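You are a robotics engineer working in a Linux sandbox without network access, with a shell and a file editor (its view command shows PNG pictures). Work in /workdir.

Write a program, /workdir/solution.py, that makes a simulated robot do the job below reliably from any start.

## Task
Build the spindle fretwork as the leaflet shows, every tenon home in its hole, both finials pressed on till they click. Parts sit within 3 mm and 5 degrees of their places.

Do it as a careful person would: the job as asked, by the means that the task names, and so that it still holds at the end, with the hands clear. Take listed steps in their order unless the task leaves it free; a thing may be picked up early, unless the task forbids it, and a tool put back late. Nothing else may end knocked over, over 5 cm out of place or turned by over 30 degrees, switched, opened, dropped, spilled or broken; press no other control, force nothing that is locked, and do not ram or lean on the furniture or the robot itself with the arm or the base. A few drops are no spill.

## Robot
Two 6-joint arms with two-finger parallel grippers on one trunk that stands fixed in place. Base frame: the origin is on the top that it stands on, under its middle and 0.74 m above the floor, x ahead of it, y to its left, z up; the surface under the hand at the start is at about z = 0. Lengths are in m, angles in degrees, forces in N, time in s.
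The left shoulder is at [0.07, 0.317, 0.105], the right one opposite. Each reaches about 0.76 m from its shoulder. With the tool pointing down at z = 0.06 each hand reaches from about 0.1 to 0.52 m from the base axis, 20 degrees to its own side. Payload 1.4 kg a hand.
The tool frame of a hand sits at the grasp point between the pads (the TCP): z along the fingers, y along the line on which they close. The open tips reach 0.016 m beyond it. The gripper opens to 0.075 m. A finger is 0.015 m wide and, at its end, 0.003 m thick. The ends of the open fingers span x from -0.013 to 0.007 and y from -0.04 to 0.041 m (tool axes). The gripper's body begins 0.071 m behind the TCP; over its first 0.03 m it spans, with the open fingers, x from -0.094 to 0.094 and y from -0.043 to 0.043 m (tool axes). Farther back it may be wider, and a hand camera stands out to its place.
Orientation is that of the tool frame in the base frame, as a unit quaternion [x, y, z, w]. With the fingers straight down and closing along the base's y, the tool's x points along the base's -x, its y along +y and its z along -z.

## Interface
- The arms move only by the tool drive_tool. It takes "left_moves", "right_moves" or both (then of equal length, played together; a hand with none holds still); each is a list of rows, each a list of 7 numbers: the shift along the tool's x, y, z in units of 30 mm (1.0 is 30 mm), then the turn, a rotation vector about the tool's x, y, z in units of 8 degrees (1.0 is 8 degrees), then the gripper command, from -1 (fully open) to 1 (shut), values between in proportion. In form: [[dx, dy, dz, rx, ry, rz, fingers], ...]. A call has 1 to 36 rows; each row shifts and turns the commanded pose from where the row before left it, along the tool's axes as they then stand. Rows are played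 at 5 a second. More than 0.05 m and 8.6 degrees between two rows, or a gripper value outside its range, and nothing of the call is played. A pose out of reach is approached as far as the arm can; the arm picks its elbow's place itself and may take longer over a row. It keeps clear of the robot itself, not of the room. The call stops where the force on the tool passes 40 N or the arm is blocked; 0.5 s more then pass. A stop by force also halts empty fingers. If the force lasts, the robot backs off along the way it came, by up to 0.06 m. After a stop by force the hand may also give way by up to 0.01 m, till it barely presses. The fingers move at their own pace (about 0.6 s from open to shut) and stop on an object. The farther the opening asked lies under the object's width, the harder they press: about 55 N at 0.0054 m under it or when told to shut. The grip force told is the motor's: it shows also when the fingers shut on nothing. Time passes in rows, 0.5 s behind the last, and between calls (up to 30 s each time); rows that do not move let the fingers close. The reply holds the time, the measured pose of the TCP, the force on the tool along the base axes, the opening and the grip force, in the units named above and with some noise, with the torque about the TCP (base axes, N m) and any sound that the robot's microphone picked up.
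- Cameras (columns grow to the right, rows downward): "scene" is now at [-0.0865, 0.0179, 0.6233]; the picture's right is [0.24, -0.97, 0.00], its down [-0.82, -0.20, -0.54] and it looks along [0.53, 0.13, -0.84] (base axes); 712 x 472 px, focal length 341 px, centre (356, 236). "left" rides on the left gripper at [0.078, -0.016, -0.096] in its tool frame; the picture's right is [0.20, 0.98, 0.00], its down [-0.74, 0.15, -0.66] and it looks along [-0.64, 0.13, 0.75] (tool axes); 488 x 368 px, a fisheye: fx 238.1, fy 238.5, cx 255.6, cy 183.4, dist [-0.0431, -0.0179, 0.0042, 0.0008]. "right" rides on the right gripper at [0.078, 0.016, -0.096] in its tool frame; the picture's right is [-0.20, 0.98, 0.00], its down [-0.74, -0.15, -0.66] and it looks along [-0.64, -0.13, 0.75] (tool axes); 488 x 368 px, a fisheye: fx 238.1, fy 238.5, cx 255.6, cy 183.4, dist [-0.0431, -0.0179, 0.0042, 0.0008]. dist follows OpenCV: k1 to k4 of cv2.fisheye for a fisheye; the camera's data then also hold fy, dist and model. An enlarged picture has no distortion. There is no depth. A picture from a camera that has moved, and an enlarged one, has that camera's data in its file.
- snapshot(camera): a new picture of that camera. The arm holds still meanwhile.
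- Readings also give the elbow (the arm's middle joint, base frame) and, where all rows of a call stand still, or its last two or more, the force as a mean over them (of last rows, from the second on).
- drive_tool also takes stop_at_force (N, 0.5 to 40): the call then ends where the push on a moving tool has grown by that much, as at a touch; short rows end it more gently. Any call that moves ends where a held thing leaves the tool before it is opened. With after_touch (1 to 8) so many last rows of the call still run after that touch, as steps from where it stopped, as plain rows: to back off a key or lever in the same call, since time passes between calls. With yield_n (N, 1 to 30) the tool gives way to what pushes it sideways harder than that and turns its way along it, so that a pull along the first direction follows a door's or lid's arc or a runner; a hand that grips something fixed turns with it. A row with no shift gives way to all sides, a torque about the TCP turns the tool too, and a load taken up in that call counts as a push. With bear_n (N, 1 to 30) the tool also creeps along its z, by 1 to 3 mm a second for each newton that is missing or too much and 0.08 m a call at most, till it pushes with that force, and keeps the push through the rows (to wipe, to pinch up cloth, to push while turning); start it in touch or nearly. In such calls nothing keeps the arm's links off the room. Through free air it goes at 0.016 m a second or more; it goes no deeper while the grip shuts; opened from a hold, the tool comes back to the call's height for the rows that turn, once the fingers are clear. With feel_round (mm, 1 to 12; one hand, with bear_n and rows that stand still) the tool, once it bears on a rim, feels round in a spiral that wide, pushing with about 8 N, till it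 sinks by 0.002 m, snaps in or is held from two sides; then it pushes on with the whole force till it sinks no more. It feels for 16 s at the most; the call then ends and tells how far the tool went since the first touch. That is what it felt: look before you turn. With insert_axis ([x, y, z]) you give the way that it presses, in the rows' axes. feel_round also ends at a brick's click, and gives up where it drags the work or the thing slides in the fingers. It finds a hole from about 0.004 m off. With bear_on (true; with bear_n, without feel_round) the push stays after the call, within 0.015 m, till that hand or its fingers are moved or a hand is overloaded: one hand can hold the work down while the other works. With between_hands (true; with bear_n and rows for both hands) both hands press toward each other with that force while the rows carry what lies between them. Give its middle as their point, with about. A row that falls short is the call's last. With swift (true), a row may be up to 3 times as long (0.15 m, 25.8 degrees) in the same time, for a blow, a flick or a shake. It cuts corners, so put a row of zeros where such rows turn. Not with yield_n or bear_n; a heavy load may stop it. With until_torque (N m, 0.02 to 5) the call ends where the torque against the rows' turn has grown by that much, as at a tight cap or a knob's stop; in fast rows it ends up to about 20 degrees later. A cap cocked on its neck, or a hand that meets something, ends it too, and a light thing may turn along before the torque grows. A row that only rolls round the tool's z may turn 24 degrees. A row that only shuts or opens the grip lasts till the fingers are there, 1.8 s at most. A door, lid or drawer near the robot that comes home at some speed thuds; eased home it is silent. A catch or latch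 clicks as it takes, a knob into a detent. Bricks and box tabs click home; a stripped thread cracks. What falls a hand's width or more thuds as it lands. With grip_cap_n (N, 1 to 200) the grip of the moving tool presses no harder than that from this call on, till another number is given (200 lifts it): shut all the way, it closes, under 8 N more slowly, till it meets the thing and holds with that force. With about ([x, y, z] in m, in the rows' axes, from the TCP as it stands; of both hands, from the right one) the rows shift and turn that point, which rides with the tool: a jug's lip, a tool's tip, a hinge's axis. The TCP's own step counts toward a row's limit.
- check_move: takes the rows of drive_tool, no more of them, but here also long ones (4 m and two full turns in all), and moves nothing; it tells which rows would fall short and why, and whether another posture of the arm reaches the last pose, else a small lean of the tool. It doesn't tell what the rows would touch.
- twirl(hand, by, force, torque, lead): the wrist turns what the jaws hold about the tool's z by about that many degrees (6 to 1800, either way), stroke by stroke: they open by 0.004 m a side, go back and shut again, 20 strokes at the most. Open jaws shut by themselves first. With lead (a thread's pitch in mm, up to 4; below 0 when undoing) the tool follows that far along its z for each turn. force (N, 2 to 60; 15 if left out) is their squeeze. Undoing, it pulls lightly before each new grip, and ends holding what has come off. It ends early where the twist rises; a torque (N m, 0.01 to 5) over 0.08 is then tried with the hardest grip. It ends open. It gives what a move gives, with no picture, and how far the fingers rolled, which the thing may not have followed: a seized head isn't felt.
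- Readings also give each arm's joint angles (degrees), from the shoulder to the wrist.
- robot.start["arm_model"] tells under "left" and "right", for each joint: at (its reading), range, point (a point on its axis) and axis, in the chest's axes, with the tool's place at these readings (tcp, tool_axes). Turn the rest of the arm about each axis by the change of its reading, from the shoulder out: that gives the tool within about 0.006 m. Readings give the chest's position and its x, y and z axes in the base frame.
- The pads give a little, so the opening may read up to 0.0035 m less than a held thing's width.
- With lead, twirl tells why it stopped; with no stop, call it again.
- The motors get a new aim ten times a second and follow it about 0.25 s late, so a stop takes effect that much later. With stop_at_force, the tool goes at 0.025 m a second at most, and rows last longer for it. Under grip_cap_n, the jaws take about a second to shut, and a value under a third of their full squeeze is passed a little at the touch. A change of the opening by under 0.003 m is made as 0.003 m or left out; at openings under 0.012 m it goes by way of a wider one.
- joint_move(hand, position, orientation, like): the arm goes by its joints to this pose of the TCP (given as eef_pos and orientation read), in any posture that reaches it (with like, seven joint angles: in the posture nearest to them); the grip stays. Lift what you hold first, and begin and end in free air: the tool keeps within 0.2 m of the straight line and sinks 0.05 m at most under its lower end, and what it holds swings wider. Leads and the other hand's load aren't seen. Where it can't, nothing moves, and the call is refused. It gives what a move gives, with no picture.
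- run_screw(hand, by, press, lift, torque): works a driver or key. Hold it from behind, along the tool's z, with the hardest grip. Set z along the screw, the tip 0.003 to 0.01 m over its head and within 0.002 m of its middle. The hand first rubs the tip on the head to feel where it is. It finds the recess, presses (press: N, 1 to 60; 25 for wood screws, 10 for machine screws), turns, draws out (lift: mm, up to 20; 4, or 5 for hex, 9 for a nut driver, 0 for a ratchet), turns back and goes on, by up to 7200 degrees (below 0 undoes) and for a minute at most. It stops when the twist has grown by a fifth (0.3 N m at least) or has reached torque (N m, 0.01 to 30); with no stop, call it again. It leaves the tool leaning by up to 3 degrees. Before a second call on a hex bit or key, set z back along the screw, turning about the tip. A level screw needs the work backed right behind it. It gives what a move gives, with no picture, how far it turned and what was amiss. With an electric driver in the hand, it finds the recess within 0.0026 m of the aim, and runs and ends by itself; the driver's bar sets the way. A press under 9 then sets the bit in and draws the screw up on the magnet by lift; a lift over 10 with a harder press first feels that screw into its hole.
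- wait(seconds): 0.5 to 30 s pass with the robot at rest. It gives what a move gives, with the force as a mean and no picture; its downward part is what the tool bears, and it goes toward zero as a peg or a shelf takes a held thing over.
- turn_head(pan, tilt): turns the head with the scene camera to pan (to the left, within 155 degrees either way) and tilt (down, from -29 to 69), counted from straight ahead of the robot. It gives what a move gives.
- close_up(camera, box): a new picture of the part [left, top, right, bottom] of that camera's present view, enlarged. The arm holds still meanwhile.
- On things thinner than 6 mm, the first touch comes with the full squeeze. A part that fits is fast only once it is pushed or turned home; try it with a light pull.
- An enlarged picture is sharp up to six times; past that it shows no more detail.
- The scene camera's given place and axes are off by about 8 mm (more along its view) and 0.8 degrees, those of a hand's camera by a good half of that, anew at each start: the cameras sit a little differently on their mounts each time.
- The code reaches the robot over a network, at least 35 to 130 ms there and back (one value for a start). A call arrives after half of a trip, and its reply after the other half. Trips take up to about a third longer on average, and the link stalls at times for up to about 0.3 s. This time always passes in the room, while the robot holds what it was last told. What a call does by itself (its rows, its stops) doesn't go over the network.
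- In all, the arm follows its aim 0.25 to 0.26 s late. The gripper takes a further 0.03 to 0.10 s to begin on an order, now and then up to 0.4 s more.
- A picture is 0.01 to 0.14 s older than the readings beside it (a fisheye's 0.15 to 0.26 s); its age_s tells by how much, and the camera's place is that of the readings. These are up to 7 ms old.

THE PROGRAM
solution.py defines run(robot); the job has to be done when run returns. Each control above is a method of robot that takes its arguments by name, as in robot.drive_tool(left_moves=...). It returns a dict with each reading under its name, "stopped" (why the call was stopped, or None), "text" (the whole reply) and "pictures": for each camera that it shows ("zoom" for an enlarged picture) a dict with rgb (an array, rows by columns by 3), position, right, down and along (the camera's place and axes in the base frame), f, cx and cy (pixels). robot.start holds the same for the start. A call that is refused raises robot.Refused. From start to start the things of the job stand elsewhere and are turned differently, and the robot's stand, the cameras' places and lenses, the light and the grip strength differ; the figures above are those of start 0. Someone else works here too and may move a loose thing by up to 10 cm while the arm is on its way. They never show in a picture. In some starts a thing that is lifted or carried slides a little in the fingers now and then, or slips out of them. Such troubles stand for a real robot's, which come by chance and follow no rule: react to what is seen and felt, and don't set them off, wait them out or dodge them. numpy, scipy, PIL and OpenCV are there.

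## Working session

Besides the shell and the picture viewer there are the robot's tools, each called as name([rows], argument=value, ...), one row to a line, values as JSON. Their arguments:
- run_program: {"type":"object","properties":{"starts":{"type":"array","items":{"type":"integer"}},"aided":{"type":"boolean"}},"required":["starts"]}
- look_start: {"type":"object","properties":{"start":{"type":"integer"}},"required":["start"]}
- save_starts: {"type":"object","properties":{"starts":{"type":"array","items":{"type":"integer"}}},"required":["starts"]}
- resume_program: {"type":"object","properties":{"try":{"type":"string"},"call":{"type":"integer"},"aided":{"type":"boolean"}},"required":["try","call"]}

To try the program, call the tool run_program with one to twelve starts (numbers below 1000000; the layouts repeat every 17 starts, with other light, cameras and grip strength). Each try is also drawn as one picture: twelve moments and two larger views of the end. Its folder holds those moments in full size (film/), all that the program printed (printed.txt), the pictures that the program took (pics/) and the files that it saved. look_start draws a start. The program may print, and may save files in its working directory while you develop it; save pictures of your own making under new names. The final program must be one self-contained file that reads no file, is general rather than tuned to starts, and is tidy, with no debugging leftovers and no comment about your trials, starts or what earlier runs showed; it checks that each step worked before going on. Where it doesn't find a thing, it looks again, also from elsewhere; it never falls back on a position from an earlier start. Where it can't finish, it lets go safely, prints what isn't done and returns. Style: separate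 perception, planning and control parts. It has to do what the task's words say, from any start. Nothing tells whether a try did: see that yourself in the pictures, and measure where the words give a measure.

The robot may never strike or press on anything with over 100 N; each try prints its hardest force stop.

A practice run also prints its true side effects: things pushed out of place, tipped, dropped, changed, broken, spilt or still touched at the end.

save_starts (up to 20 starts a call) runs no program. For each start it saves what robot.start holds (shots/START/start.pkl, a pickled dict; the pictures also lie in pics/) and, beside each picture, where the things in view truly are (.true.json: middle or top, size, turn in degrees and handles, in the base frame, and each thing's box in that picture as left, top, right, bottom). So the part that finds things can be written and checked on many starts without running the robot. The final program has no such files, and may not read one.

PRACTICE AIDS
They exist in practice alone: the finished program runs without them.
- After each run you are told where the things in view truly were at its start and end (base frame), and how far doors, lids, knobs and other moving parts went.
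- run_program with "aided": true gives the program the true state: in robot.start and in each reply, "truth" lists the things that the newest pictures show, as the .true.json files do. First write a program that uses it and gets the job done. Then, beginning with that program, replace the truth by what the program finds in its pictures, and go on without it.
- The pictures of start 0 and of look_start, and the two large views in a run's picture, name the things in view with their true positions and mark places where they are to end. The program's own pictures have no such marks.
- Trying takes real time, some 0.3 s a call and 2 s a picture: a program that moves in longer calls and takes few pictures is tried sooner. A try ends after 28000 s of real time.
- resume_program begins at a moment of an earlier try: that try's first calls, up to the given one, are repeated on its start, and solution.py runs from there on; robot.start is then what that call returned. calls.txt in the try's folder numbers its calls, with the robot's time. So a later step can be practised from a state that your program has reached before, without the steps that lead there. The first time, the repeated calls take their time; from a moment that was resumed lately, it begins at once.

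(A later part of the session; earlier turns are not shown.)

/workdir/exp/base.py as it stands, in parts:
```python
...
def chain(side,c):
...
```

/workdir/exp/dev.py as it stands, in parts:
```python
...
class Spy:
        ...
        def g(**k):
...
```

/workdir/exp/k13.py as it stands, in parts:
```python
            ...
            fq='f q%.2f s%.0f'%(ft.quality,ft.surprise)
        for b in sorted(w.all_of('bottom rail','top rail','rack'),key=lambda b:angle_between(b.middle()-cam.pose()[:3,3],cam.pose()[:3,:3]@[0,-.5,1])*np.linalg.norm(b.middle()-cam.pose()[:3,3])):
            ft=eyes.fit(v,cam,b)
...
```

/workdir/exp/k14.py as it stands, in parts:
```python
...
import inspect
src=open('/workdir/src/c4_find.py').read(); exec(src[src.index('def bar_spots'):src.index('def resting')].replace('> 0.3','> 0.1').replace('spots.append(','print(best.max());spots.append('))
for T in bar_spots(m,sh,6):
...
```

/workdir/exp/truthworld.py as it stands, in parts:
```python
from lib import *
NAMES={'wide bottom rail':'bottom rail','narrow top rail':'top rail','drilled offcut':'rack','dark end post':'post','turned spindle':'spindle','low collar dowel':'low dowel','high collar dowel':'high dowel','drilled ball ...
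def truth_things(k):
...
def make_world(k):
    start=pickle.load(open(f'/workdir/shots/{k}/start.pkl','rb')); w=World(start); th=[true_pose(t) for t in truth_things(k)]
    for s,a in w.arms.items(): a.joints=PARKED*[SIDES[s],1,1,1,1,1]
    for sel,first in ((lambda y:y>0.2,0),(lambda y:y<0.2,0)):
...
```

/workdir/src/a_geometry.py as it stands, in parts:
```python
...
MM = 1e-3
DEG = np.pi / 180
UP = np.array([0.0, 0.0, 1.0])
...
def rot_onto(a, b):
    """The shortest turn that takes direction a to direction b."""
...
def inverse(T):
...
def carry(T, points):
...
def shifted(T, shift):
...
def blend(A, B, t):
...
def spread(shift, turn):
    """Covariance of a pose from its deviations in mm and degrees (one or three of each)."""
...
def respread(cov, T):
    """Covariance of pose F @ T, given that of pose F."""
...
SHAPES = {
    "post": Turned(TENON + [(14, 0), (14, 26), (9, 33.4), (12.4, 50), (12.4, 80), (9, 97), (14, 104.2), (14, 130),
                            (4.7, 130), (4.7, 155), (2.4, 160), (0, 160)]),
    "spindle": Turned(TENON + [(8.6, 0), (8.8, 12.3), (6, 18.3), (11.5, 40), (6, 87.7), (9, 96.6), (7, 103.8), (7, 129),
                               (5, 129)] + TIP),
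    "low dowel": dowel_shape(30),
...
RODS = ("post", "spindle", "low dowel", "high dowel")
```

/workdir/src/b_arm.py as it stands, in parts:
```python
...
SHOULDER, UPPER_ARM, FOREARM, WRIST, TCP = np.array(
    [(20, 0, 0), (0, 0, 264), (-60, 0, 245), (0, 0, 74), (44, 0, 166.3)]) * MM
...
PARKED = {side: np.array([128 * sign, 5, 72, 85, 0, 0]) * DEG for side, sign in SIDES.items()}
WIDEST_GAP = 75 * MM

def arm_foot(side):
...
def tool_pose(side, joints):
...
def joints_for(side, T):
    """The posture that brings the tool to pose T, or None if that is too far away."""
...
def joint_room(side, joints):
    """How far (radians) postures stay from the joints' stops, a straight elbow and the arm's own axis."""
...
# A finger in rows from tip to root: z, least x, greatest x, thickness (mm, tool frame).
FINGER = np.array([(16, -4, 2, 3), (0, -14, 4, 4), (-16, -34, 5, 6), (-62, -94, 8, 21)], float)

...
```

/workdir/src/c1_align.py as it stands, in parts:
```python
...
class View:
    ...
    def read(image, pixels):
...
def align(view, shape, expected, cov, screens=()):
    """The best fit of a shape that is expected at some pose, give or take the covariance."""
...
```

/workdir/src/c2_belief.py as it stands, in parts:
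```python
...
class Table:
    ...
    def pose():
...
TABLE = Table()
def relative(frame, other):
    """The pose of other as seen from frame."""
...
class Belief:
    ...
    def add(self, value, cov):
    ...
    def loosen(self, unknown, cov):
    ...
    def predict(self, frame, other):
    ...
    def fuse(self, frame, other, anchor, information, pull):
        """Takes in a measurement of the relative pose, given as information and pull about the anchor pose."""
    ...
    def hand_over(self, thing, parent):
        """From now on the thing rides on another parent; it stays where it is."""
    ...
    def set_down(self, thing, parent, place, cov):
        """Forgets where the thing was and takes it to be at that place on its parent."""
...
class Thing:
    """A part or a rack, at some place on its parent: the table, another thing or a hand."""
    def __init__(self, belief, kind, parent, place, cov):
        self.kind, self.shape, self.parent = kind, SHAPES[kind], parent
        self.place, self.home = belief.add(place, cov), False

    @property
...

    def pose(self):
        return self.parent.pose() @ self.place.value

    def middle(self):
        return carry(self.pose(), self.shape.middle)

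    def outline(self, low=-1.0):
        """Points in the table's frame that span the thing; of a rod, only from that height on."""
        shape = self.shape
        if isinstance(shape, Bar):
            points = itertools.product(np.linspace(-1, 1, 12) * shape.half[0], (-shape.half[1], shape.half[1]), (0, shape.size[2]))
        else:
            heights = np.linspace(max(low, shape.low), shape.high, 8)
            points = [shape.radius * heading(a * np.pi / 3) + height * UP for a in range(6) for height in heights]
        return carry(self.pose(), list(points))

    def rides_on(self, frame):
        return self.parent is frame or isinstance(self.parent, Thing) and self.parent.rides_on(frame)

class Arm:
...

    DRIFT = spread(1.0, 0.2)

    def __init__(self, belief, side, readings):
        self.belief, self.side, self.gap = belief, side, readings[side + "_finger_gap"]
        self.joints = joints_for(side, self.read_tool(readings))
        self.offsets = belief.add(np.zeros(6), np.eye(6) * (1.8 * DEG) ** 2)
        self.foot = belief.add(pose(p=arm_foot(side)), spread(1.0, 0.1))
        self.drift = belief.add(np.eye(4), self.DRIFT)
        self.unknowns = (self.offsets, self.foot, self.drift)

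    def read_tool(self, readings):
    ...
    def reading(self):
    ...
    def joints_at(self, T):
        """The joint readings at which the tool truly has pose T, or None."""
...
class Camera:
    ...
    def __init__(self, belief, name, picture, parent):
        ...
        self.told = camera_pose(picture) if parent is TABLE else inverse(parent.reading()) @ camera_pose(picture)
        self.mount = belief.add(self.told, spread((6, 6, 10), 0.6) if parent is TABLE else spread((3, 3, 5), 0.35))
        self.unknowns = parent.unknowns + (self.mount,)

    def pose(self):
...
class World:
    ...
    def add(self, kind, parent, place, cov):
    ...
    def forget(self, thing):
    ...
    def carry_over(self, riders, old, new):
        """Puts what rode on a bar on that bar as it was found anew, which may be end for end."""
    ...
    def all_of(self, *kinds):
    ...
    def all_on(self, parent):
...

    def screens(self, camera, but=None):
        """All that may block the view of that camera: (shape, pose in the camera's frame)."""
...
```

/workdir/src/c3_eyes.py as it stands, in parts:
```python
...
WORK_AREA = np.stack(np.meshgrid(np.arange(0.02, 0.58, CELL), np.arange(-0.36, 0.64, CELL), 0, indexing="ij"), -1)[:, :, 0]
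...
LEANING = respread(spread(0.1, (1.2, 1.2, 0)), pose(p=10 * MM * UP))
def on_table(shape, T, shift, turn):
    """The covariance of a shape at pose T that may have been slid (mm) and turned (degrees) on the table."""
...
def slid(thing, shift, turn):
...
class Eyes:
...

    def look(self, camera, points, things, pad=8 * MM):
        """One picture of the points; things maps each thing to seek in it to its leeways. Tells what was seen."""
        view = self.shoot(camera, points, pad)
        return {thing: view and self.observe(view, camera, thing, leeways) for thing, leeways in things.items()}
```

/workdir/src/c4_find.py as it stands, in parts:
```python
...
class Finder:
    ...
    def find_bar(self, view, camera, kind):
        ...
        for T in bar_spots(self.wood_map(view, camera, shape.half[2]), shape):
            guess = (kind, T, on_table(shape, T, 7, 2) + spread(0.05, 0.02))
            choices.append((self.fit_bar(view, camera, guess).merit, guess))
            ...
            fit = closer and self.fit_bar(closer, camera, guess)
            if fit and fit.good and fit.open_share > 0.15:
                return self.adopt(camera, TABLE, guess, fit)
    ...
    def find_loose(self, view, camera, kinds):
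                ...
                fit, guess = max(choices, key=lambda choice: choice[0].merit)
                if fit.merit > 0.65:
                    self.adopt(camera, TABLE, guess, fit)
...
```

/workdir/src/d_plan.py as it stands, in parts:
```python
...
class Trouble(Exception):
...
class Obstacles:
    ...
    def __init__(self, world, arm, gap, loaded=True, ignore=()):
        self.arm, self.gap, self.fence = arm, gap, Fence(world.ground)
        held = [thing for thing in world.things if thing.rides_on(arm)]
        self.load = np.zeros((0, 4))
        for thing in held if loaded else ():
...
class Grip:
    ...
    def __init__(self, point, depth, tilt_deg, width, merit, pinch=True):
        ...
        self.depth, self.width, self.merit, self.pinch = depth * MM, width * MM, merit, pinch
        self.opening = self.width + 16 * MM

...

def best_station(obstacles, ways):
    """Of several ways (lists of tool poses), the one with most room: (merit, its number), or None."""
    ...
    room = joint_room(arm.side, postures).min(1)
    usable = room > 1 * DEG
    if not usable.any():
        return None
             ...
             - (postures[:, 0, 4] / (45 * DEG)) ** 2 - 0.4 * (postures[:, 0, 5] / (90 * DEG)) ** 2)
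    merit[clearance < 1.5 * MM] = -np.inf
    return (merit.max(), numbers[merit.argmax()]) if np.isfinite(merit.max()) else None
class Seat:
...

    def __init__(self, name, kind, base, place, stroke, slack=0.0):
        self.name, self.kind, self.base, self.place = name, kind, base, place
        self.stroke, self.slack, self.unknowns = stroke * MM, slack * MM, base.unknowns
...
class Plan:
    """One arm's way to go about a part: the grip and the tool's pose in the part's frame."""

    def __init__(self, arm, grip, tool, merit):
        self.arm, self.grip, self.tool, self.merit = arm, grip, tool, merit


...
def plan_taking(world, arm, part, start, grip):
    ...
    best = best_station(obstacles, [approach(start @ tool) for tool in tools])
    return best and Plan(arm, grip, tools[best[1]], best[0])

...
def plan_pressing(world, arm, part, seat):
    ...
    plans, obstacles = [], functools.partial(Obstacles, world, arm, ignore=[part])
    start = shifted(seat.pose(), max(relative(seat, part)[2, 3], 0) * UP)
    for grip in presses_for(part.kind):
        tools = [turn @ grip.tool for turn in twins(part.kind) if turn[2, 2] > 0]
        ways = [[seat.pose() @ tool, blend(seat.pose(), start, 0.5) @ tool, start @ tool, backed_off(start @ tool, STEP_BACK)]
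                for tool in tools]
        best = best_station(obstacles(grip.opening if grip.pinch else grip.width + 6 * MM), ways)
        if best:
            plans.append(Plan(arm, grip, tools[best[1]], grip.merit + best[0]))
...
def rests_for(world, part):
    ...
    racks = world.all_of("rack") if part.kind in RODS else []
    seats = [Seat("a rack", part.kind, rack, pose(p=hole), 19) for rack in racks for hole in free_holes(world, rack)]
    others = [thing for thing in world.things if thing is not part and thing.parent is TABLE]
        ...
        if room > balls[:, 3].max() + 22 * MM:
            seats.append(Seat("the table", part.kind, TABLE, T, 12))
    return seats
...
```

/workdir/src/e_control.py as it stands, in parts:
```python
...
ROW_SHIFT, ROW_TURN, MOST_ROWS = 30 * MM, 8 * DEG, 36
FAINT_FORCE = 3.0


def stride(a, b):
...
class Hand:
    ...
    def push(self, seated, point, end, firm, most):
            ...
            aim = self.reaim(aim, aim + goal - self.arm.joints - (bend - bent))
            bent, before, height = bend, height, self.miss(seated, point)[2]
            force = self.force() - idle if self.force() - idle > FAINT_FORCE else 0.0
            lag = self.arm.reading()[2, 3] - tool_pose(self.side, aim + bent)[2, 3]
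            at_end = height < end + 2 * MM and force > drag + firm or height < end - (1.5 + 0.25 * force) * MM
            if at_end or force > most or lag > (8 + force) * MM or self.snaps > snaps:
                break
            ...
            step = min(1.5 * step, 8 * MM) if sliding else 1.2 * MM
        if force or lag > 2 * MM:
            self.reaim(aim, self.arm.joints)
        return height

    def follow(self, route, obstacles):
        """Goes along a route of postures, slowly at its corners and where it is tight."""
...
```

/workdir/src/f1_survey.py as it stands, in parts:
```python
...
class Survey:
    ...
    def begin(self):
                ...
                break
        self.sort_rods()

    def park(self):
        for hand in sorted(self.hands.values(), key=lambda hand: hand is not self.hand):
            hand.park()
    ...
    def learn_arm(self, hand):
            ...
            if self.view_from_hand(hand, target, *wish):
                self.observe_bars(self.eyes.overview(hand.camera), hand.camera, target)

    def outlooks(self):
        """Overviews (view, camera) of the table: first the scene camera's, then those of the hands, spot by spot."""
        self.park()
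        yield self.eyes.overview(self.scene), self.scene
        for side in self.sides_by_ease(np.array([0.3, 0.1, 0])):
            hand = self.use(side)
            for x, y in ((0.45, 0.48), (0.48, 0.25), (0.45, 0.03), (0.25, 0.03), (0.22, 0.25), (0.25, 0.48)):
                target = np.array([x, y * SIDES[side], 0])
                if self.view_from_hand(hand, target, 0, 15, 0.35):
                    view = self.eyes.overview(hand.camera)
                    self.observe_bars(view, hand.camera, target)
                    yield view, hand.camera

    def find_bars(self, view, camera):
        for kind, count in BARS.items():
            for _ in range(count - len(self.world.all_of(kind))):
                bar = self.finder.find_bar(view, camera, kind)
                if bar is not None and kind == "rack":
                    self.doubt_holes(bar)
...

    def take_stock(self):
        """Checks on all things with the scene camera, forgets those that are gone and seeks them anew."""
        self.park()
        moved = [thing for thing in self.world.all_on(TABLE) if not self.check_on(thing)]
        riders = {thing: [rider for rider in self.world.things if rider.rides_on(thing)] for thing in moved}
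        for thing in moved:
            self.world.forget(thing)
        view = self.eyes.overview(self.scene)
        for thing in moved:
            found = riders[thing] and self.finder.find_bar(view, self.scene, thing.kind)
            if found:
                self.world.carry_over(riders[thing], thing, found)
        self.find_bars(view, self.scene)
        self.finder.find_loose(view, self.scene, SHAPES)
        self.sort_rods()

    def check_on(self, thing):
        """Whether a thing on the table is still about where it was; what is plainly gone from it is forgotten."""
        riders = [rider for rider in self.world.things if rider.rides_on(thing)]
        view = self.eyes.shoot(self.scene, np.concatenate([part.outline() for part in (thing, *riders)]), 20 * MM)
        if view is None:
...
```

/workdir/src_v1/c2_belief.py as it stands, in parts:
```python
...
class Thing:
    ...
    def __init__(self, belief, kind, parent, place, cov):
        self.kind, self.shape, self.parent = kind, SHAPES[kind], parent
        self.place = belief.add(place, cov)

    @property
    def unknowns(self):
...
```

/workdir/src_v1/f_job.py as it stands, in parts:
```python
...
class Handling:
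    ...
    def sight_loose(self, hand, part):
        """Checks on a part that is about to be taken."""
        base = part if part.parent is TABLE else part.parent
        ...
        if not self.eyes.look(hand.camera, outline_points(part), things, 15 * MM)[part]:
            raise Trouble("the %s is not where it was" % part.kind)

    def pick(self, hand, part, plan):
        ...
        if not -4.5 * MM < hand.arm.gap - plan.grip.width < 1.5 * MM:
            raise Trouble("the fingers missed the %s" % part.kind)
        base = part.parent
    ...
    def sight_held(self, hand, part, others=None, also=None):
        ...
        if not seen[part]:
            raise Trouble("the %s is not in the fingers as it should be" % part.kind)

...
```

```bash
cd /workdir
python3 - <<'E'
def sub(p,a,b,n=1):
    s=open(p).read(); assert s.count(a)>=1,(p,a); open(p,'w').write(s.replace(a,b) if n==0 else s.replace(a,b,n))
sub('src/b_arm.py',"FINGER = np.array([(16, -4, 2, 3), (0, -14, 4, 4), (-16, -34, 5, 6), (-62, -94, 8, 21)], float)","FINGER = np.array([(16, -5, 4, 3), (0, -18, 5, 4.5), (-16, -34, 6, 7.5), (-62, -94, 8, 22)], float)")
sub('src/b_arm.py',"WIDEST_GAP = 75 * MM","AT_WORK = np.array([0, 25, 73, 82, 0, 0]) * DEG\nWIDEST_GAP = 75 * MM")
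sub('src/c2_belief.py','''    DRIFT = spread(1.0, 0.2)
''','''    DRIFT = spread(1.4, 0.28)
''')
sub('src/c2_belief.py','''        self.joints = joints_for(side, self.read_tool(readings))
        self.offsets = belief.add(np.zeros(6), np.eye(6) * (1.8 * DEG) ** 2)
        self.foot = belief.add(pose(p=arm_foot(side)), spread(1.0, 0.1))
        self.drift = belief.add(np.eye(4), self.DRIFT)
        self.unknowns = (self.offsets, self.foot, self.drift)
''','''        self.offsets = belief.add(np.zeros(6), np.diag(np.array([1.0, 1.0, 1.2, 3.2, 1.8, 3.0]) * DEG) ** 2)
        self.foot = belief.add(pose(p=arm_foot(side)), spread((16, 7, 7), (0.35, 0.6, 0.1)))
        self.drift = belief.add(np.eye(4), self.DRIFT)
        self.unknowns = (self.offsets, self.foot, self.drift)
        # These errors largely cancel at the finger tips in a working posture.
        self.joints = AT_WORK
        belief.fuse(TABLE, self, self.pose(), np.diag([1, 1, 1, 0, 0, 0]) / (6 * MM) ** 2, np.zeros(6))
        self.joints = joints_for(side, self.read_tool(readings))
''')
sub('src/c2_belief.py','''        self.mount = belief.add(self.told, spread((6, 6, 10), 0.6) if parent is TABLE else spread((3, 3, 5), 0.35))
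        self.unknowns = parent.unknowns + (self.mount,)
''','''        self.mount = belief.add(self.told, spread((6, 6, 13), 0.6) if parent is TABLE else spread((3.2, 3.2, 7), 0.35))
        self.unknowns = parent.unknowns + (self.mount,)
        self.fingers = None if parent is TABLE else Thing(belief, "fingers", parent, np.eye(4), spread((0.4, 0.3, 0.7), 0.15))
''')
sub('src/c2_belief.py','''        self.place, self.home = belief.add(place, cov), False
''','''        self.place = belief.add(place, cov)
        self.home, self.clicked, self.presses = False, False, 0
''')
sub('src/c2_belief.py','''    def rides_on(self, frame):''','''    def ends(self):
        """The points of the thing's frame that lead the way into its seat."""
        return self.shape.holes[[0, -1]] * [1, 1, 0] if isinstance(self.shape, Bar) else self.shape.low * UP[None]

    def rides_on(self, frame):''')
sub('src/c2_belief.py','''    def screens(self, camera, but=None):''','''    def riders(self, frame):
        return [thing for thing in self.things if thing.rides_on(frame)]

    def screens(self, camera, but=None):''')
sub('src/c3_eyes.py','''    def look(self, camera, points, things, pad=8 * MM):
        """One picture of the points; things maps each thing to seek in it to its leeways. Tells what was seen."""
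        view = self.shoot(camera, points, pad)
        return {thing: view and self.observe(view, camera, thing, leeways) for thing, leeways in things.items()}
''','''    def observe_fingers(self, view, camera):
        """Finds how a hand's camera sits on its mount from the outline of the fully open fingers."""
        expected, cov = self.belief.predict(camera, camera.fingers)
        fit = align(view, camera.fingers.shape, expected, cov + spread(0.2, 0.1))
        if fit.good and fit.quality > 0.7:
            self.accept(camera, camera.fingers, fit)

    def observe_setting(self, view, camera, base, spot, but=None):
        """Takes the bearings from the bar that a base stands on and from what it carries near a spot."""
        while base is not TABLE and base.parent is not TABLE:
            base = base.parent
        if base is not TABLE:
            self.observe(view, camera, base, [slid(base, 3, 2)])
            riders = [rider for rider in self.world.riders(base) if rider is not but]
            riders.sort(key=lambda rider: rider.shape.distance(carry(inverse(rider.pose()), [spot]))[0])
            for rider in riders[:3]:
                self.observe(view, camera, rider, [LEANING] if rider.kind in RODS else [])

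    def gauge(self, view, camera, part, seat):
        """Finds how high above its seat a part stands. True or False: seen or plainly not there. None: cannot tell."""
        play = spread((0.3, 0.3, 3), (0.7, 0.7, 0.15))
        guesses = [(part.kind, shifted(seat.place, height * UP), play) for height in np.arange(0, seat.stroke + 3 * MM, 6 * MM)]
        fits = self.try_out(view, camera, seat.base, guesses, self.world.screens(camera, part))
        fit, (_, place, _) = max(zip(fits, guesses), key=lambda pair: pair[0].merit if pair[0].in_sight else 0)
        if fit.good and fit.quality > 0.62:
            self.belief.set_down(part, seat.base, place, play)
            self.accept(camera, part, fit)
            return True
        return False if fit.quality < 0.4 and all(fit.in_sight and fit.open_share > 0.4 for fit in fits) else None
''')
sub('src/c4_find.py',"guess = (kind, T, on_table(shape, T, 7, 2) + spread(0.05, 0.02))","guess = (kind, T, on_table(shape, T, 11, 4) + spread(0.05, 0.02))")
sub('src/c4_find.py',"if fit and fit.good and fit.open_share > 0.15:","if fit and fit.good and fit.quality > 0.72 and fit.open_share > 0.15:")
sub('src/c4_find.py',"                if fit.merit > 0.65:","                if fit.merit > 0.72 and fit.edges >= 55:")
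sub('src/d_plan.py','''        held = [thing for thing in world.things if thing.rides_on(arm)]
''','''        held = world.riders(arm)
''')
sub('src/d_plan.py','''    def pose(self):
        return self.base.pose() @ self.place
''','''    def pose(self):
        return self.base.pose() @ self.place

    def height_of(self, part):
        """How far a part stands above this seat; a rail by its higher end."""
        return carry(relative(self, part), part.ends() * [1, 1, 0])[:, 2].max()

    def tool_for(self, part, height, like):
        """The tool's pose, turned as little as can be from like, that has a held part at a height above this seat."""
        held, goal = part.place.value, self.pose()
        R = like[:3, :3] @ held[:3, :3]
        for axis in (2, 0) if isinstance(part.shape, Bar) else (2,):
            R = rot_onto(R[:, axis], goal[:3, axis] * np.sign(R[:, axis] @ goal[:3, axis])) @ R
        return pose(R, goal[:3, 3] + height * (UP if self.base is TABLE else goal[:3, 2])) @ inverse(held)
''')
sub('src/d_plan.py','''    """One arm's way to go about a part: the grip and the tool's pose in the part's frame."""

    def __init__(self, arm, grip, tool, merit):
        self.arm, self.grip, self.tool, self.merit = arm, grip, tool, merit
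''','''    """One arm's way to go about a part: the grip and the tool's pose in the frame of the part or of its seat."""

    def __init__(self, arm, part, grip, tool, merit):
        self.arm, self.part, self.grip, self.tool, self.merit = arm, part, grip, tool, merit
''')
sub('src/d_plan.py',"Plan(arm, grip,","Plan(arm, part, grip,",0)
sub('src/d_plan.py','''        ways = [[seat.pose() @ tool, blend(seat.pose(), start, 0.5) @ tool, start @ tool, backed_off(start @ tool, STEP_BACK)]
                for tool in tools]
        best = best_station(obstacles(grip.opening if grip.pinch else grip.width + 6 * MM), ways)
''','''        ways = [[T @ tool for T in (seat.pose(), blend(seat.pose(), start, 0.5), start)]
                + [backed_off(T @ tool, STEP_BACK) for T in (seat.pose(), start)] for tool in tools]
        best = best_station(obstacles(grip.opening), ways)
''')
sub('src/d_plan.py',"shifted(seat.pose(), max(relative(seat, part)[2, 3], 0) * UP)","shifted(seat.pose(), max(seat.height_of(part), 0) * UP)")
sub('src/d_plan.py',"self.opening = self.width + 16 * MM","self.opening = self.width + (16 if pinch else 7) * MM")
sub('src/e_control.py','''        if force or lag > 2 * MM:
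            self.reaim(aim, self.arm.joints)
        return height
''','''        if force or lag > 2 * MM:
            self.reaim(aim, self.arm.joints)
        return height
''')
sub('src/e_control.py','''            bent, before, height = bend, height, self.miss(seated, point)[2]
            force = self.force() - idle if self.force() - idle > FAINT_FORCE else 0.0
            lag = self.arm.reading()[2, 3] - tool_pose(self.side, aim + bent)[2, 3]
            at_end = height < end + 2 * MM and force > drag + firm or height < end - (1.5 + 0.25 * force) * MM
''','''            bent, before, height = bend, height, self.miss(seated, point)[2]
            force = self.force() - idle if self.force() - idle > FAINT_FORCE else 0.0
            lag = self.arm.reading()[2, 3] - tool_pose(self.side, aim + bent)[2, 3]
            at_end = height < end + 2 * MM and force > drag + firm or height + SINKING * force < end - 1.5 * MM
''')
sub('src/e_control.py','''            self.reaim(aim, self.arm.joints)
        return height
''','''            self.reaim(aim, self.arm.joints)
        return height + SINKING * force
''')
sub('src/e_control.py',"FAINT_FORCE = 3.0\n","FAINT_FORCE = 3.0\nSINKING = 0.22 * MM  # how much lower than it is the tool reads for each newton that it bears\n")
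sub('src/e_control.py','''    def follow(self, route, obstacles):''','''    def withdraw(self, shift):
        """Shifts the tool that far, or as far as the arm can."""
        for share in (1, 0.75, 0.5, 0.25):
            T = shifted(self.arm.pose(), share * shift)
            joints = self.arm.joints_at(T)
            if joints is not None and joint_room(self.side, joints) > -1 * DEG:
                return self.glide(T, 6 * MM)

    def back_off(self, distance=BACK_OFF):
        self.withdraw(-distance * self.arm.pose()[:3, 2])

    def follow(self, route, obstacles):''')
# survey
p='src/f1_survey.py'
sub(p,'''                self.observe_bars(self.eyes.overview(hand.camera), hand.camera, target)
''','''                view = self.eyes.overview(hand.camera)
                self.eyes.observe_fingers(view, hand.camera)
                self.observe_bars(view, hand.camera, target)
''')
s=open(p).read()
a=s.index("    def outlooks(self):"); b=s.index("    def find_bars(")
s=s[:a]+'''    def outlooks(self):
        """Overviews (view, camera) of the table: the scene camera's, then the hands' of what has been hidden so far."""
        self.park()
        view, camera = self.eyes.overview(self.scene), self.scene
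        cells, spots = WORK_AREA[::4, ::4] + 12 * MM * UP, list(WORK_AREA[48::60, 40::64].reshape(-1, 3))
        interest = np.exp(np.minimum(Fence(self.world.ground).distance(cells.reshape(-1, 3)), 0) / 0.08)
        for _ in range(10):
            if view is not None:
                yield view, camera
                shown = unscreened(camera, cells, self.eyes.sample(view, camera, cells)[1], self.world.screens(camera))
                interest *= np.where(shown.ravel(), 0.1, 1)
            target = spots.pop(np.argmax((cdist(spots, cells.reshape(-1, 3)) < 0.11) @ interest))
            hand, view = self.use(self.sides_by_ease(target)[0]), None
            if self.view_from_hand(hand, target, 0, 15, 0.35):
                view, camera = self.eyes.overview(hand.camera), hand.camera
                self.observe_bars(view, camera, target)

'''+s[b:]
a=s.index("    def take_stock(self):")
s=s[:a]+'''    def take_stock(self):
        """Checks on what lies on the table with the scene camera, forgets what is gone and seeks it anew."""
        self.park()
        moved = [thing for thing in self.world.all_on(TABLE) if self.check_on(thing) is False]
        riders = {thing: self.world.riders(thing) for thing in moved}
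        for thing in moved:
            self.world.forget(thing)
        view = self.eyes.overview(self.scene)
        for thing in moved:
            found = riders[thing] and self.finder.find_bar(view, self.scene, thing.kind)
            if found:
                self.world.carry_over(riders[thing], thing, found)
        self.find_bars(view, self.scene)
        self.finder.find_loose(view, self.scene, SHAPES)
        self.sort_rods()

    def check_on(self, thing):
        view = self.eyes.shoot(self.scene, thing.outline(), 25 * MM)
        return view and self.eyes.observe(view, self.scene, thing, [slid(thing, 3, 2), slid(thing, 10, 6)])
'''
s=s.replace('''                break
        self.sort_rods()

    def park''','''                break
        for rail in self.world.all_of("bottom rail"):
            self.use(self.sides_by_ease(rail.middle())[0])
        self.sort_rods()

    def park''')
open(p,'w').write(s)
E
cat > src/f2_handling.py <<'E'


# ======================================================================================
# Control: handling the parts
# ======================================================================================

ENTRY = 4 * MM


class Handling:
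    """Takes parts up, seats them and presses them home, watching them all the way."""

    def __init__(self, survey):
        self.world, self.eyes, self.scene = survey.world, survey.eyes, survey.scene
        self.belief, self.grip = survey.world.belief, None

    def held_by(self, hand):
        return next(iter(self.world.all_on(hand.arm)), None)

    def sight_loose(self, hand, part):
        """Checks on a part that is about to be taken."""
        view = self.eyes.shoot(hand.camera, part.outline(), 15 * MM)
        if view is not None:
            self.eyes.observe_setting(view, hand.camera, part.parent, part.middle(), part)
            leeways = [slid(part, 2, 3), slid(part, 7, 10)] if part.parent is TABLE else [LEANING, spread(1, 2)]
            if self.eyes.observe(view, hand.camera, part, leeways):
                return
        raise Trouble("the %s is not where it was" % part.kind)

    def sight_held(self, hand, part, seat=None):
        """Finds how a part sits in the fingers and, given its seat, where that is."""
        points = part.outline()
        if seat is not None and isinstance(getattr(seat.base, "shape", None), Turned):
            points = np.r_[points, seat.base.outline(90 * MM)]
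        self.belief.loosen(part.place, in_fingers(part, 0.3, 0.3))
        view = self.eyes.shoot(hand.camera, points, 15 * MM)
        leeways = [in_fingers(part, 3, 3), in_fingers(part, 10, 8), in_fingers(part, 16, 22)]
        if not (view and self.eyes.observe(view, hand.camera, part, leeways)):
            raise Trouble("the %s is not in the fingers as it should be" % part.kind)
        if seat is not None:
            self.eyes.observe_setting(view, hand.camera, seat.base, carry(part.pose(), part.ends()).mean(0))

    def sight_whole(self, part, rail):
        """Looks at the held top rail over all the rods with the scene camera, which sees both of its ends."""
        view = self.eyes.shoot(self.scene, np.r_[part.outline(), rail.outline()])
        for thing in (rail, *self.world.all_on(rail), part) if view else ():
            self.eyes.observe(view, self.scene, thing)

    def pick(self, hand, plan):
        part, base, self.grip = plan.part, plan.part.parent, plan.grip
        hand.set_fingers(plan.grip.opening)
        hand.travel(backed_off(part.pose() @ plan.tool))
        self.sight_loose(hand, part)
        if not best_station(Obstacles(self.world, hand.arm, plan.grip.opening - MM), [approach(part.pose() @ plan.tool)], 0):
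            raise Trouble("the way to the %s is not free" % part.kind)
        hand.glide(backed_off(part.pose() @ plan.tool, 18 * MM))
        self.sight_loose(hand, part)
        hand.settle(part.pose() @ plan.tool, 1 * MM, step=5 * MM)
        hand.set_fingers(0)
        if not -4.5 * MM < hand.arm.gap - plan.grip.width < 1.5 * MM:
            raise Trouble("the fingers missed the %s" % part.kind)
        held = inverse(plan.tool)
        self.belief.set_down(part, hand.arm, held, respread(spread((1.5, 0.4, 1.5), (0.7, 2, 0.7)), held))
        self.lift_clear(hand, part, 0 if base is TABLE else base.shape.size[2])
        if base is not TABLE:
            self.belief.loosen(base.place, slid(base, 1, 0.5))

    def lift_clear(self, hand, part, level):
        """Raises a held part till it is seen to hang above that level."""
        for _ in range(3):
            hand.withdraw(max(level + 12 * MM - part.outline()[:, 2].min(), 8 * MM) * UP)
            self.sight_held(hand, part)
            if part.outline()[:, 2].min() > level + 4 * MM:
                return
        raise Trouble("the %s does not come clear" % part.kind)

    def line_up(self, hand, part, seat, like):
        """Brings the leading points of a held part right above where they go in."""
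        for attempt in range(6):
            self.sight_held(hand, part, seat)
            if part.kind == "top rail" and seat.base is not TABLE:
                self.sight_whole(part, seat.base)
            aim, points = seat.tool_for(part, seat.stroke + 4 * MM, like), carry(part.place.value, part.ends())
            miss = np.linalg.norm(hand.miss(aim, points)[:, :2], axis=1).max()
            doubt = np.sqrt(np.trace(self.belief.predict(seat, part)[1][:2, :2]))
            if seat.base is TABLE or attempt and miss < (0.8 + 0.15 * attempt) * MM and doubt < 1.3 * MM:
                return
            hand.settle(aim, 0.6 * MM, points)
        raise Trouble("the %s cannot be lined up with its place" % part.kind)

    def put(self, hand, seat, plan):
        """Carries the held part to its seat, feels it in and lets go of it."""
        part, like, point = plan.part, seat.pose() @ plan.tool, plan.grip.depth * UP
        hand.travel(seat.tool_for(part, seat.stroke + HOVER, like))
        for attempt in range(4):
            self.line_up(hand, part, seat, like)
            seated = shifted(seat.tool_for(part, seat.stroke, like), -seat.stroke * UP)
            if hand.push(seated, point, seat.stroke - ENTRY, np.inf, 7 + 4 * attempt) < seat.stroke - ENTRY + 0.5 * MM:
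                break
            hand.glide(seat.tool_for(part, seat.stroke + HOVER, like))
        else:
            raise Trouble("the %s does not go into its place" % part.kind)
        snaps = hand.snaps
        try:
            hand.push(seated, point, seat.slack, 4, 6 if seat.base is TABLE else 22)
        finally:
            part.clicked = hand.snaps > snaps
            self.let_go(hand, part, seat.base)
        if seat.base is not TABLE:
            self.inspect(hand.camera, part, seat)

    def let_go(self, hand, part, base):
        hand.set_fingers(self.grip.opening)
        self.belief.hand_over(part, base)
        self.belief.loosen(part.place, slid(part, 2, 4) + spread(1, 2) if base is TABLE else spread(0.5, 0.5))
        self.shake_up(base)
        hand.back_off()

    def shake_up(self, base):
        """Allows for what the touch of a hand may have done to the base and to what it stands on."""
        while base is not TABLE:
            self.belief.loosen(base.place, slid(base, 1, 0.4) if base.parent is TABLE else 0.1 * LEANING)
            base = base.parent

    def inspect(self, camera, part, seat):
        """Looks how high a part stands on its seat, with the scene camera too if need be; tells as Eyes.gauge does."""
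        way = np.concatenate([carry(shifted(seat.pose(), height * UP) @ inverse(part.pose()), part.outline())
                              for height in (0, seat.stroke)])
        seen = None
        for camera in dict.fromkeys((self.scene,) if part.kind == "top rail" else ()) | {camera: None, self.scene: None}:
            view = self.eyes.shoot(camera, way, 20 * MM)
            if view is not None:
                self.eyes.observe_setting(view, camera, seat.base, seat.pose()[:3, 3], part)
                seen = self.judge(view, camera, part, seat)
            if seen:
                break
        return seen

    def judge(self, view, camera, part, seat):
        seen = self.eyes.gauge(view, camera, part, seat)
        if seen is not None:
            low = seat.height_of(part) < (2.5 if part.presses else 1.7) * MM
            part.home = seen and low and (part.clicked or part.kind != "finial")
        return seen

    def press(self, hand, seat, plan):
        """Bears on a part that is not home yet: with the finger tips on a ball, else with the part in the grip."""
        part, grip = plan.part, plan.grip

        def tool():
            return seat.pose() @ pose(p=max(seat.height_of(part), 0) * UP) @ plan.tool

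        hand.set_fingers(grip.opening)
        hand.travel(backed_off(tool(), STEP_BACK))
        planned = tool()
        if not self.inspect(hand.camera, part, seat):
            raise Trouble("the %s is not to be seen in its place" % part.kind)
        if part.home or stride(planned, tool()) > 6 * MM:
            return
        hand.glide(backed_off(tool(), STEP_BACK))
        hand.settle(shifted(tool(), (0 if grip.pinch else 3 * MM) * UP), step=5 * MM)
        hand.set_fingers(0 if grip.pinch else grip.width)
        snaps, most = hand.snaps, min(26 + 5 * part.presses, 36)
        try:
            firm = most if part.kind == "finial" else 5 + 5 * part.presses
            hand.push(seat.pose() @ plan.tool, grip.depth * UP, 0, firm, most)
        finally:
            part.clicked, part.presses = part.clicked or hand.snaps > snaps, part.presses + 1
            hand.set_fingers(grip.opening)
            self.shake_up(seat.base)
            hand.back_off(STEP_BACK)
        self.inspect(hand.camera, part, seat)

    def get_clear(self, hand):
        """After a mishap: forgets a part that was lost and takes the hand away from whatever it is at."""
        part = self.held_by(hand)
        if part is not None and hand.arm.gap < 4 * MM:
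            self.world.forget(part)
            part = None
        if part is None and hand.fingers == 1:
            hand.set_fingers(self.grip.opening)
        if Obstacles(self.world, hand.arm, hand.arm.gap).clearance(hand.arm.joints)[0, 0] < 6 * MM:
            hand.withdraw(25 * MM * (-hand.arm.pose()[:3, 2] if part is None else UP))
E
cat > src/g_job.py <<'E'


# ======================================================================================
# The job
# ======================================================================================

# The leaflet's steps: each part and the hole of the bottom rail that it goes into or over.
STEPS = (("post", 1), ("post", 7), ("spindle", 3), ("spindle", 5), ("low dowel", 2), ("low dowel", 6), ("high dowel", 4),
         ("ball", 2), ("ball", 4), ("ball", 6), ("top rail", 4), ("finial", 1), ("finial", 7))
ROD_IN_HOLE = {hole: kind for kind, hole in STEPS if kind in RODS}
COLLARS = {"low dowel": 30, "high dowel": 72}
MOST_SETBACKS = 10


class Job:
    """Works through the leaflet, always on the first part that is not home."""

    def __init__(self, robot):
        self.survey = Survey(robot)
        self.world, self.handling = self.survey.world, Handling(self.survey)

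    def seat_for(self, kind, hole):
        """The seat of a step, or None while what it rests on is missing."""
        rails = self.world.all_of("bottom rail")
        if not rails:
            return None
        if kind in RODS:
            return Seat(kind, rails[0], pose(p=rails[0].shape.holes[hole - 1]), 19)
        if kind == "top rail":
            return Seat(kind, rails[0], pose(p=154 * MM * UP), 30)
        rod = self.occupant(self.seat_for(ROD_IN_HOLE[hole], hole))
        if rod is None:
            return None
        if kind == "finial":
            return Seat(kind, rod, pose(p=148 * MM * UP), 12, 3.5)
        collar = COLLARS[rod.kind]
        return Seat(kind, rod, pose(p=(collar + 13) * MM * UP), 143 - collar, 98 - collar)

    def occupant(self, seat):
        parts = self.world.all_on(seat.base) if seat else []
        return next((part for part in parts if part.kind == seat.kind
                     and np.linalg.norm(relative(seat, part)[:2, 3]) < 15 * MM), None)

    def open_steps(self):
        parts = [self.occupant(self.seat_for(*step)) for step in STEPS]
        return [step for step, part in zip(STEPS, parts) if part is None or not part.home]

    def choose(self, plans_for):
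        """The best of the plans that each arm can make, with a leaning to the arm at work; that arm is made ready."""
        def liking(plan):
            return plan.merit + (plan.arm.side in self.survey.learnt) + (plan.arm is self.survey.hand.arm)

        arms = sorted(self.world.arms.values(), key=lambda arm: arm is not self.survey.hand.arm)
        plan = plans_for(arms[0])
        if plan is None or plan.merit < -3:
            plan = max(filter(None, (plan, plans_for(arms[1]))), key=liking, default=None)
        if plan is None:
            return None
        known = plan.arm.side in self.survey.learnt
        self.survey.use(plan.arm.side)
        return plan if known else self.choose(plans_for)

    def fetch(self, seat):
        """Takes up a part for the seat; if no arm can bring one there in one go, first moves one to a better spot."""
        if not self.survey.free_parts(seat.kind):
            self.survey.seek(seat.kind)
        parts = self.survey.free_parts(seat.kind)
        plan = self.choose(lambda arm: best_plan(plan_transfer(self.world, arm, part, part.pose(), seat) for part in parts))
        if plan is not None:
            return self.handling.pick(self.survey.hand, plan)
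        for part in parts:
            plan, rest = plan_relay(self.world, part, seat) or (None, None)
            if plan is not None:
                hand = self.survey.use(plan.arm.side)
                self.handling.pick(hand, plan_transfer(self.world, hand.arm, part, part.pose(), rest) or plan)
                return self.put_down(hand, part, [rest])
        raise Trouble("no arm can bring a %s to its place" % seat.kind)

    def put_down(self, hand, part, seats):
        """Puts the held part on the first of the seats that the arm can reach, else aside."""
        def rests():
            yield from sorted(rests_for(self.world, part),
                              key=lambda rest: (rest.base is TABLE, np.linalg.norm(rest.pose()[:3, 3] - part.middle())))

        for seat in itertools.chain(seats, rests()):
            plan = plan_leaving(self.world, hand.arm, part, seat, self.handling.grip, inverse(part.place.value))
            if plan is not None:
                return self.handling.put(hand, seat, plan)
        raise Trouble("there is no place to put the %s" % part.kind)

    def finish(self, part, seat):
        if part.presses >= 5:
            raise Trouble("the %s does not go home" % part.kind)
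        plan = self.choose(lambda arm: plan_pressing(self.world, arm, part, seat))
        if plan is None:
            raise Trouble("no arm can press the %s home" % part.kind)
        self.handling.press(self.survey.hand, seat, plan)

    def advance(self, kind, hole):
        """Does the next thing for one step."""
        seat, hand = self.seat_for(kind, hole), self.survey.hand
        if seat is None:
            return self.survey.seek("bottom rail")
        held, part = self.handling.held_by(hand), self.occupant(seat)
        if held is not None:
            self.put_down(hand, held, [seat] if held.kind == kind and part is None else [])
        elif part is not None:
            self.finish(part, seat)
        else:
            self.fetch(seat)

    def review(self):
        """Checks with the scene camera that what has been built is still there and home."""
        self.survey.park()
        eyes, scene = self.survey.eyes, self.survey.scene
        for rail in self.world.all_of("bottom rail"):
            view = eyes.shoot(scene, np.concatenate([thing.outline() for thing in (rail, *self.world.riders(rail))]), 30 * MM)
            for step in STEPS if view and eyes.observe(view, scene, rail, [slid(rail, 3, 2)]) else ():
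                seat = self.seat_for(*step)
                part = self.occupant(seat)
                if part is not None and self.handling.judge(view, scene, part, seat) is False:
                    self.world.forget(part)

    def recover(self):
        if self.survey.hand is None:
            return self.survey.begin()
        self.handling.get_clear(self.survey.hand)
        self.survey.take_stock()
        self.review()

    def build(self):
        for _ in range(2):
            for _ in range(6 * len(STEPS)):
                if not self.open_steps():
                    break
                self.advance(*self.open_steps()[0])
            self.review()
            if not self.open_steps():
                return
        raise Trouble("the parts do not stay home")

    def wind_up(self):
        """Puts aside whatever is still held and takes the arms away."""
        hand = self.survey.hand
        if hand is not None:
            self.handling.get_clear(hand)
            if self.handling.held_by(hand) is not None:
                self.put_down(hand, self.handling.held_by(hand), [])
        self.survey.park()

    def do(self):
        for _ in range(MOST_SETBACKS):
            try:
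                self.recover()
                self.build()
                print("The fretwork is built.")
                return
            except Trouble as trouble:
                print("Setback: %s." % trouble)
        try:
            self.wind_up()
        except Trouble as trouble:
            print("While winding up: %s." % trouble)
        print("Not done: " + ", ".join("the %s at hole %d" % step for step in self.open_steps()))


def run(robot):
    Job(robot).do()
E
python3 - <<'E'
def sub(p,a,b,n=1):
    s=open(p).read(); assert s.count(a)>=1,(p,a); open(p,'w').write(s.replace(a,b) if n==0 else s.replace(a,b,n))
p='/workdir/src/d_plan.py'
sub(p,'''    def __init__(self, name, kind, base, place, stroke, slack=0.0):
        self.name, self.kind, self.base, self.place = name, kind, base, place''','''    def __init__(self, kind, base, place, stroke, slack=0.0):
        self.kind, self.base, self.place = kind, base, place''')
sub(p,'Seat("a rack", part.kind','Seat(part.kind'); sub(p,'Seat("the table", part.kind','Seat(part.kind')
sub(p,"def best_station(obstacles, ways):","def best_station(obstacles, ways, least=1.5 * MM):")
sub(p,"    usable = room > 1 * DEG\n","    usable = room > (1 * DEG if least else -1 * DEG)\n")
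sub(p,"merit[clearance < 1.5 * MM] = -np.inf","merit[clearance < least] = -np.inf")
E
cat > exp/t6.py <<'E'
# offline: plan the whole job on the truth of each layout (no routes unless ROUTE=1)
from truthworld import *
import time,os
np.set_printoptions(precision=2,suppress=True,linewidth=200)
def tilt_of(g): return round((180-np.degrees(np.arctan2(g.tool[0,2],g.tool[2,2]))+180)%360-180)
class R: pass
for k in map(int,sys.argv[1:]):
    w,start=make_world(k); r=R(); r.start=start; J=Job(r); J.world=J.survey.world=w; t0=time.process_time()
    for t in w.all_on(TABLE): w.ground+=list(t.outline()[:,:2])
    cur='left'; out=[]
    def pick(f):
        global cur
        ps=[p for p in (f(a) for a in w.arms.values()) if p]
        if not ps: return None
        p=max(ps,key=lambda p:p.merit+(p.arm.side==cur)+(p.arm.side=='left')); cur=p.arm.side; return p
    d=lambda p:'%s%d%s(%.1f)'%(p.arm.side[0].upper(),tilt_of(p.grip),'@%d'%(p.grip.tool[0,3]/MM) if p.part.kind=='top rail' else '',p.merit) if p else 'NONE'
    for kind,hole in STEPS:
        seat=J.seat_for(kind,hole); parts=J.survey.free_parts(kind); txt=kind[:2]+str(hole)+':'
        if not parts: out.append(txt+'unknown'); w.add(kind,seat.base,seat.place,spread(1,1)); continue
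        f=lambda a:best_plan(plan_transfer(w,a,p,p.pose(),seat) for p in parts)
        p=pick(f)
        if p is None:
            for part in parts:
                rl=plan_relay(w,part,seat)
                if rl: txt+='RELAY '+d(rl[0])+'>'; w.belief.set_down(part,rl[1].base,rl[1].place,spread(1,1)); p=pick(f); break
        txt+=d(p); part=p.part if p else parts[0]
        if kind in('ball','finial'):
            w.belief.set_down(part,seat.base,shifted(seat.place,seat.slack*UP),spread(1,1)); txt+='+'+d(pick(lambda a:plan_pressing(w,a,part,seat)))
        w.belief.set_down(part,seat.base,seat.place,spread(1,1)); out.append(txt)
    print(k,' '.join(out),'cpu %.0f'%(time.process_time()-t0),flush=True)
E
sed -i 's/a.joints=PARKED\*\[SIDES\[s\],1,1,1,1,1\]/a.joints=PARKED[s]/' exp/truthworld.py
cd exp; export OMP_NUM_THREADS=1; (timeout 570 python3 t6.py 0 1 2 3 4 5 6 7 8 > /tmp/a.txt 2>&1 & timeout 570 python3 t6.py 9 10 11 12 13 14 15 16 > /tmp/b.txt 2>&1; wait); cat /tmp/a.txt /tmp/b.txt
```

```text
0 po1:L16(-1.8) po7:L16(-1.8) sp3:L16(-1.9) sp5:L16(-2.0) lo2:L16(-1.8) lo6:L16(-1.8) hi4:L20(-2.2) ba2:L20(-2.0)+L34(-5.1) ba4:L25(-1.9)+L16(-3.3) ba6:L25(-2.0)+L34(-5.3) to4:L32@69(-5.7) fi1:L80(-4.7)+L15(-2.9) fi7:L70(-4.7)+L17(-3.3) cpu 9
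1 po1:L16(-1.8) po7:L16(-2.0) sp3:L20(-2.2) sp5:L38(-3.6) lo2:L16(-1.8) lo6:L25(-2.9) hi4:R20(-2.2) ba2:L20(-1.9)+L34(-5.5) ba4:L20(-1.8)+L16(-3.3) ba6:L30(-2.3)+L34(-5.6) to4:L20@-3(-3.0) fi1:R80(-4.1)+L15(-3.2) fi7:L70(-4.7)+L24(-4.6) cpu 7
2 po1:L16(-1.8) po7:L16(-1.9) sp3:L20(-2.2) sp5:L30(-3.0) lo2:L16(-1.8) lo6:L20(-2.2) hi4:L38(-3.7) ba2:L20(-2.0)+L34(-5.2) ba4:L20(-1.9)+L16(-3.3) ba6:L25(-2.2)+L34(-5.3) to4:L32@44(-5.3) fi1:NONE+L15(-2.9) fi7:NONE+L20(-4.1) cpu 31
3 po1:L16(-1.8) po7:L16(-1.8) sp3:L16(-1.9) sp5:L16(-1.9) lo2:L16(-1.9) lo6:L16(-1.8) hi4:L20(-2.2) ba2:L20(-2.1)+L44(-6.8) ba4:L20(-2.0)+L16(-3.4) ba6:L20(-2.5)+L34(-5.3) to4:L32@119(-7.2) fi1:NONE+L15(-3.1) fi7:R90(-5.5)+L15(-2.9) cpu 22
4 po1:L16(-1.8) po7:L16(-1.8) sp3:L16(-2.1) sp5:L20(-2.3) lo2:L16(-1.8) lo6:L16(-2.0) hi4:L25(-2.7) ba2:L20(-2.0)+L34(-5.2) ba4:L25(-1.9)+L16(-3.3) ba6:L25(-2.4)+L34(-5.3) to4:L32@44(-5.6) fi1:RELAY R-70(-1.7)>L80(-4.3)+L15(-2.9) fi7:NONE+L17(-3.4) cpu 36
5 po1:L16(-1.8) po7:L16(-1.8) sp3:L16(-1.9) sp5:L20(-2.4) lo2:L16(-1.8) lo6:L16(-2.1) hi4:L30(-3.0) ba2:L25(-2.2)+L34(-5.2) ba4:L36(-3.6)+L16(-3.3) ba6:R30(-2.3)+L34(-5.3) to4:L32@44(-5.4) fi1:L80(-4.3)+L15(-2.9) fi7:NONE+L17(-3.6) cpu 27
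6 po1:L16(-1.8) po7:L20(-2.1) sp3:L25(-2.6) sp5:L25(-2.7) lo2:L16(-1.8) lo6:L20(-2.3) hi4:L25(-2.9) ba2:L20(-1.9)+L34(-5.4) ba4:L20(-1.8)+L16(-3.3) ba6:L20(-2.0)+L34(-5.5) to4:L32@-5(-3.5) fi1:L80(-4.7)+L15(-2.9) fi7:RELAY R-70(-2.7)>L80(-3.2)+L24(-4.7) cpu 12
7 po1:L16(-1.8) po7:L20(-2.1) sp3:L20(-2.1) sp5:R16(-1.9) lo2:L16(-1.8) lo6:L38(-3.7) hi4:R20(-2.2) ba2:L20(-1.9)+L34(-5.5) ba4:L20(-1.8)+L16(-3.4) ba6:L20(-2.1)+L34(-5.6) to4:L20@-3(-3.2) fi1:L80(-4.6)+L15(-2.9) fi7:L70(-4.5)+R15(-3.1) cpu 7
8 po1:L16(-1.8) po7:L16(-1.9) sp3:L16(-1.8) sp5:L38(-3.7) lo2:L16(-2.0) lo6:L30(-3.0) hi4:L38(-3.8) ba2:L20(-2.0)+L34(-5.2) ba4:L25(-2.0)+L16(-3.3) ba6:L25(-2.1)+L34(-5.3) to4:L32@44(-5.3) fi1:L90(-4.5)+L15(-2.9) fi7:R70(-5.4)+R15(-3.1) cpu 6
9 po1:L16(-1.8) po7:L16(-1.9) sp3:L16(-1.9) sp5:L20(-2.5) lo2:L16(-1.8) lo6:L16(-1.8) hi4:L16(-2.0) ba2:L20(-2.1)+L34(-5.1) ba4:L20(-1.8)+L16(-3.3) ba6:L25(-2.3)+L34(-5.2) to4:L32@119(-7.9) fi1:RELAY L-80(-2.9)>L80(-3.6)+L15(-2.9) fi7:RELAY L-70(-3.5)>R90(-3.5)+L15(-3.1) cpu 17
10 po1:L16(-1.8) po7:L20(-2.4) sp3:L20(-2.2) sp5:L38(-3.8) lo2:L16(-1.8) lo6:L30(-3.3) hi4:R20(-2.3) ba2:L20(-1.9)+L34(-5.4) ba4:L20(-1.8)+L16(-3.4) ba6:L20(-2.2)+L34(-5.4) to4:L32@-5(-3.9) fi1:R80(-3.3)+L15(-3.0) fi7:L55(-12.4)+R17(-3.3) cpu 6
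11 po1:L16(-1.8) po7:L20(-2.1) sp3:L16(-1.8) sp5:L38(-3.6) lo2:L16(-2.0) lo6:L30(-3.0) hi4:L38(-3.8) ba2:L20(-1.9)+L34(-5.5) ba4:L20(-1.9)+L16(-3.3) ba6:L30(-2.8)+L34(-5.5) to4:L20@-3(-3.4) fi1:L80(-5.0)+L15(-3.0) fi7:RELAY L-70(-2.1)>R80(-3.2)+R15(-2.9) cpu 9
12 po1:L16(-1.8) po7:L20(-2.4) sp3:L16(-2.0) sp5:L30(-3.0) lo2:L16(-1.8) lo6:L25(-2.6) hi4:L30(-3.2) ba2:L20(-1.9)+L34(-5.4) ba4:L20(-1.8)+L16(-3.4) ba6:L20(-2.3)+L34(-5.4) to4:L32@-5(-3.7) fi1:R80(-4.1)+L15(-2.9) fi7:NONE+R17(-3.4) cpu 16
13 po1:L16(-1.8) po7:L20(-2.1) sp3:L30(-3.0) sp5:L38(-3.6) lo2:L16(-1.8) lo6:L30(-3.0) hi4:L38(-4.0) ba2:L20(-2.0)+L34(-5.3) ba4:L20(-1.9)+L16(-3.3) ba6:R25(-2.1)+L34(-5.4) to4:L32@-5(-4.0) fi1:R80(-3.7)+L15(-2.9) fi7:RELAY L-70(-3.8)>R80(-3.2)+R17(-3.4) cpu 9
14 po1:L16(-1.8) po7:L20(-2.1) sp3:L20(-2.3) sp5:L30(-3.0) lo2:L16(-1.8) lo6:L25(-2.6) hi4:L38(-3.7) ba2:L20(-1.9)+L34(-5.4) ba4:L20(-1.9)+L16(-3.4) ba6:L25(-2.2)+L34(-5.4) to4:L32@-5(-3.6) fi1:L80(-3.7)+L15(-2.9) fi7:R90(-5.2)+R20(-3.8) cpu 6
15 po1:L16(-1.8) po7:L16(-1.8) sp3:L16(-1.8) sp5:L20(-2.2) lo2:L16(-1.9) lo6:L16(-1.9) hi4:L25(-2.6) ba2:L20(-2.1)+L34(-5.2) ba4:L20(-2.0)+L16(-3.4) ba6:L20(-2.2)+L34(-5.4) to4:L20@71(-5.5) fi1:L80(-8.3)+L15(-3.1) fi7:NONE+L17(-3.2) cpu 17
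16 po1:L16(-1.8) po7:L16(-1.8) sp3:L16(-1.9) sp5:L20(-2.3) lo2:L16(-1.9) lo6:L16(-2.0) hi4:L25(-2.8) ba2:L20(-2.2)+L34(-5.2) ba4:L20(-2.0)+L16(-3.4) ba6:L20(-2.2)+L34(-5.5) to4:L32@44(-4.9) fi1:R80(-3.4)+L15(-3.3) fi7:L80(-3.4)+L17(-3.2) cpu 6
```

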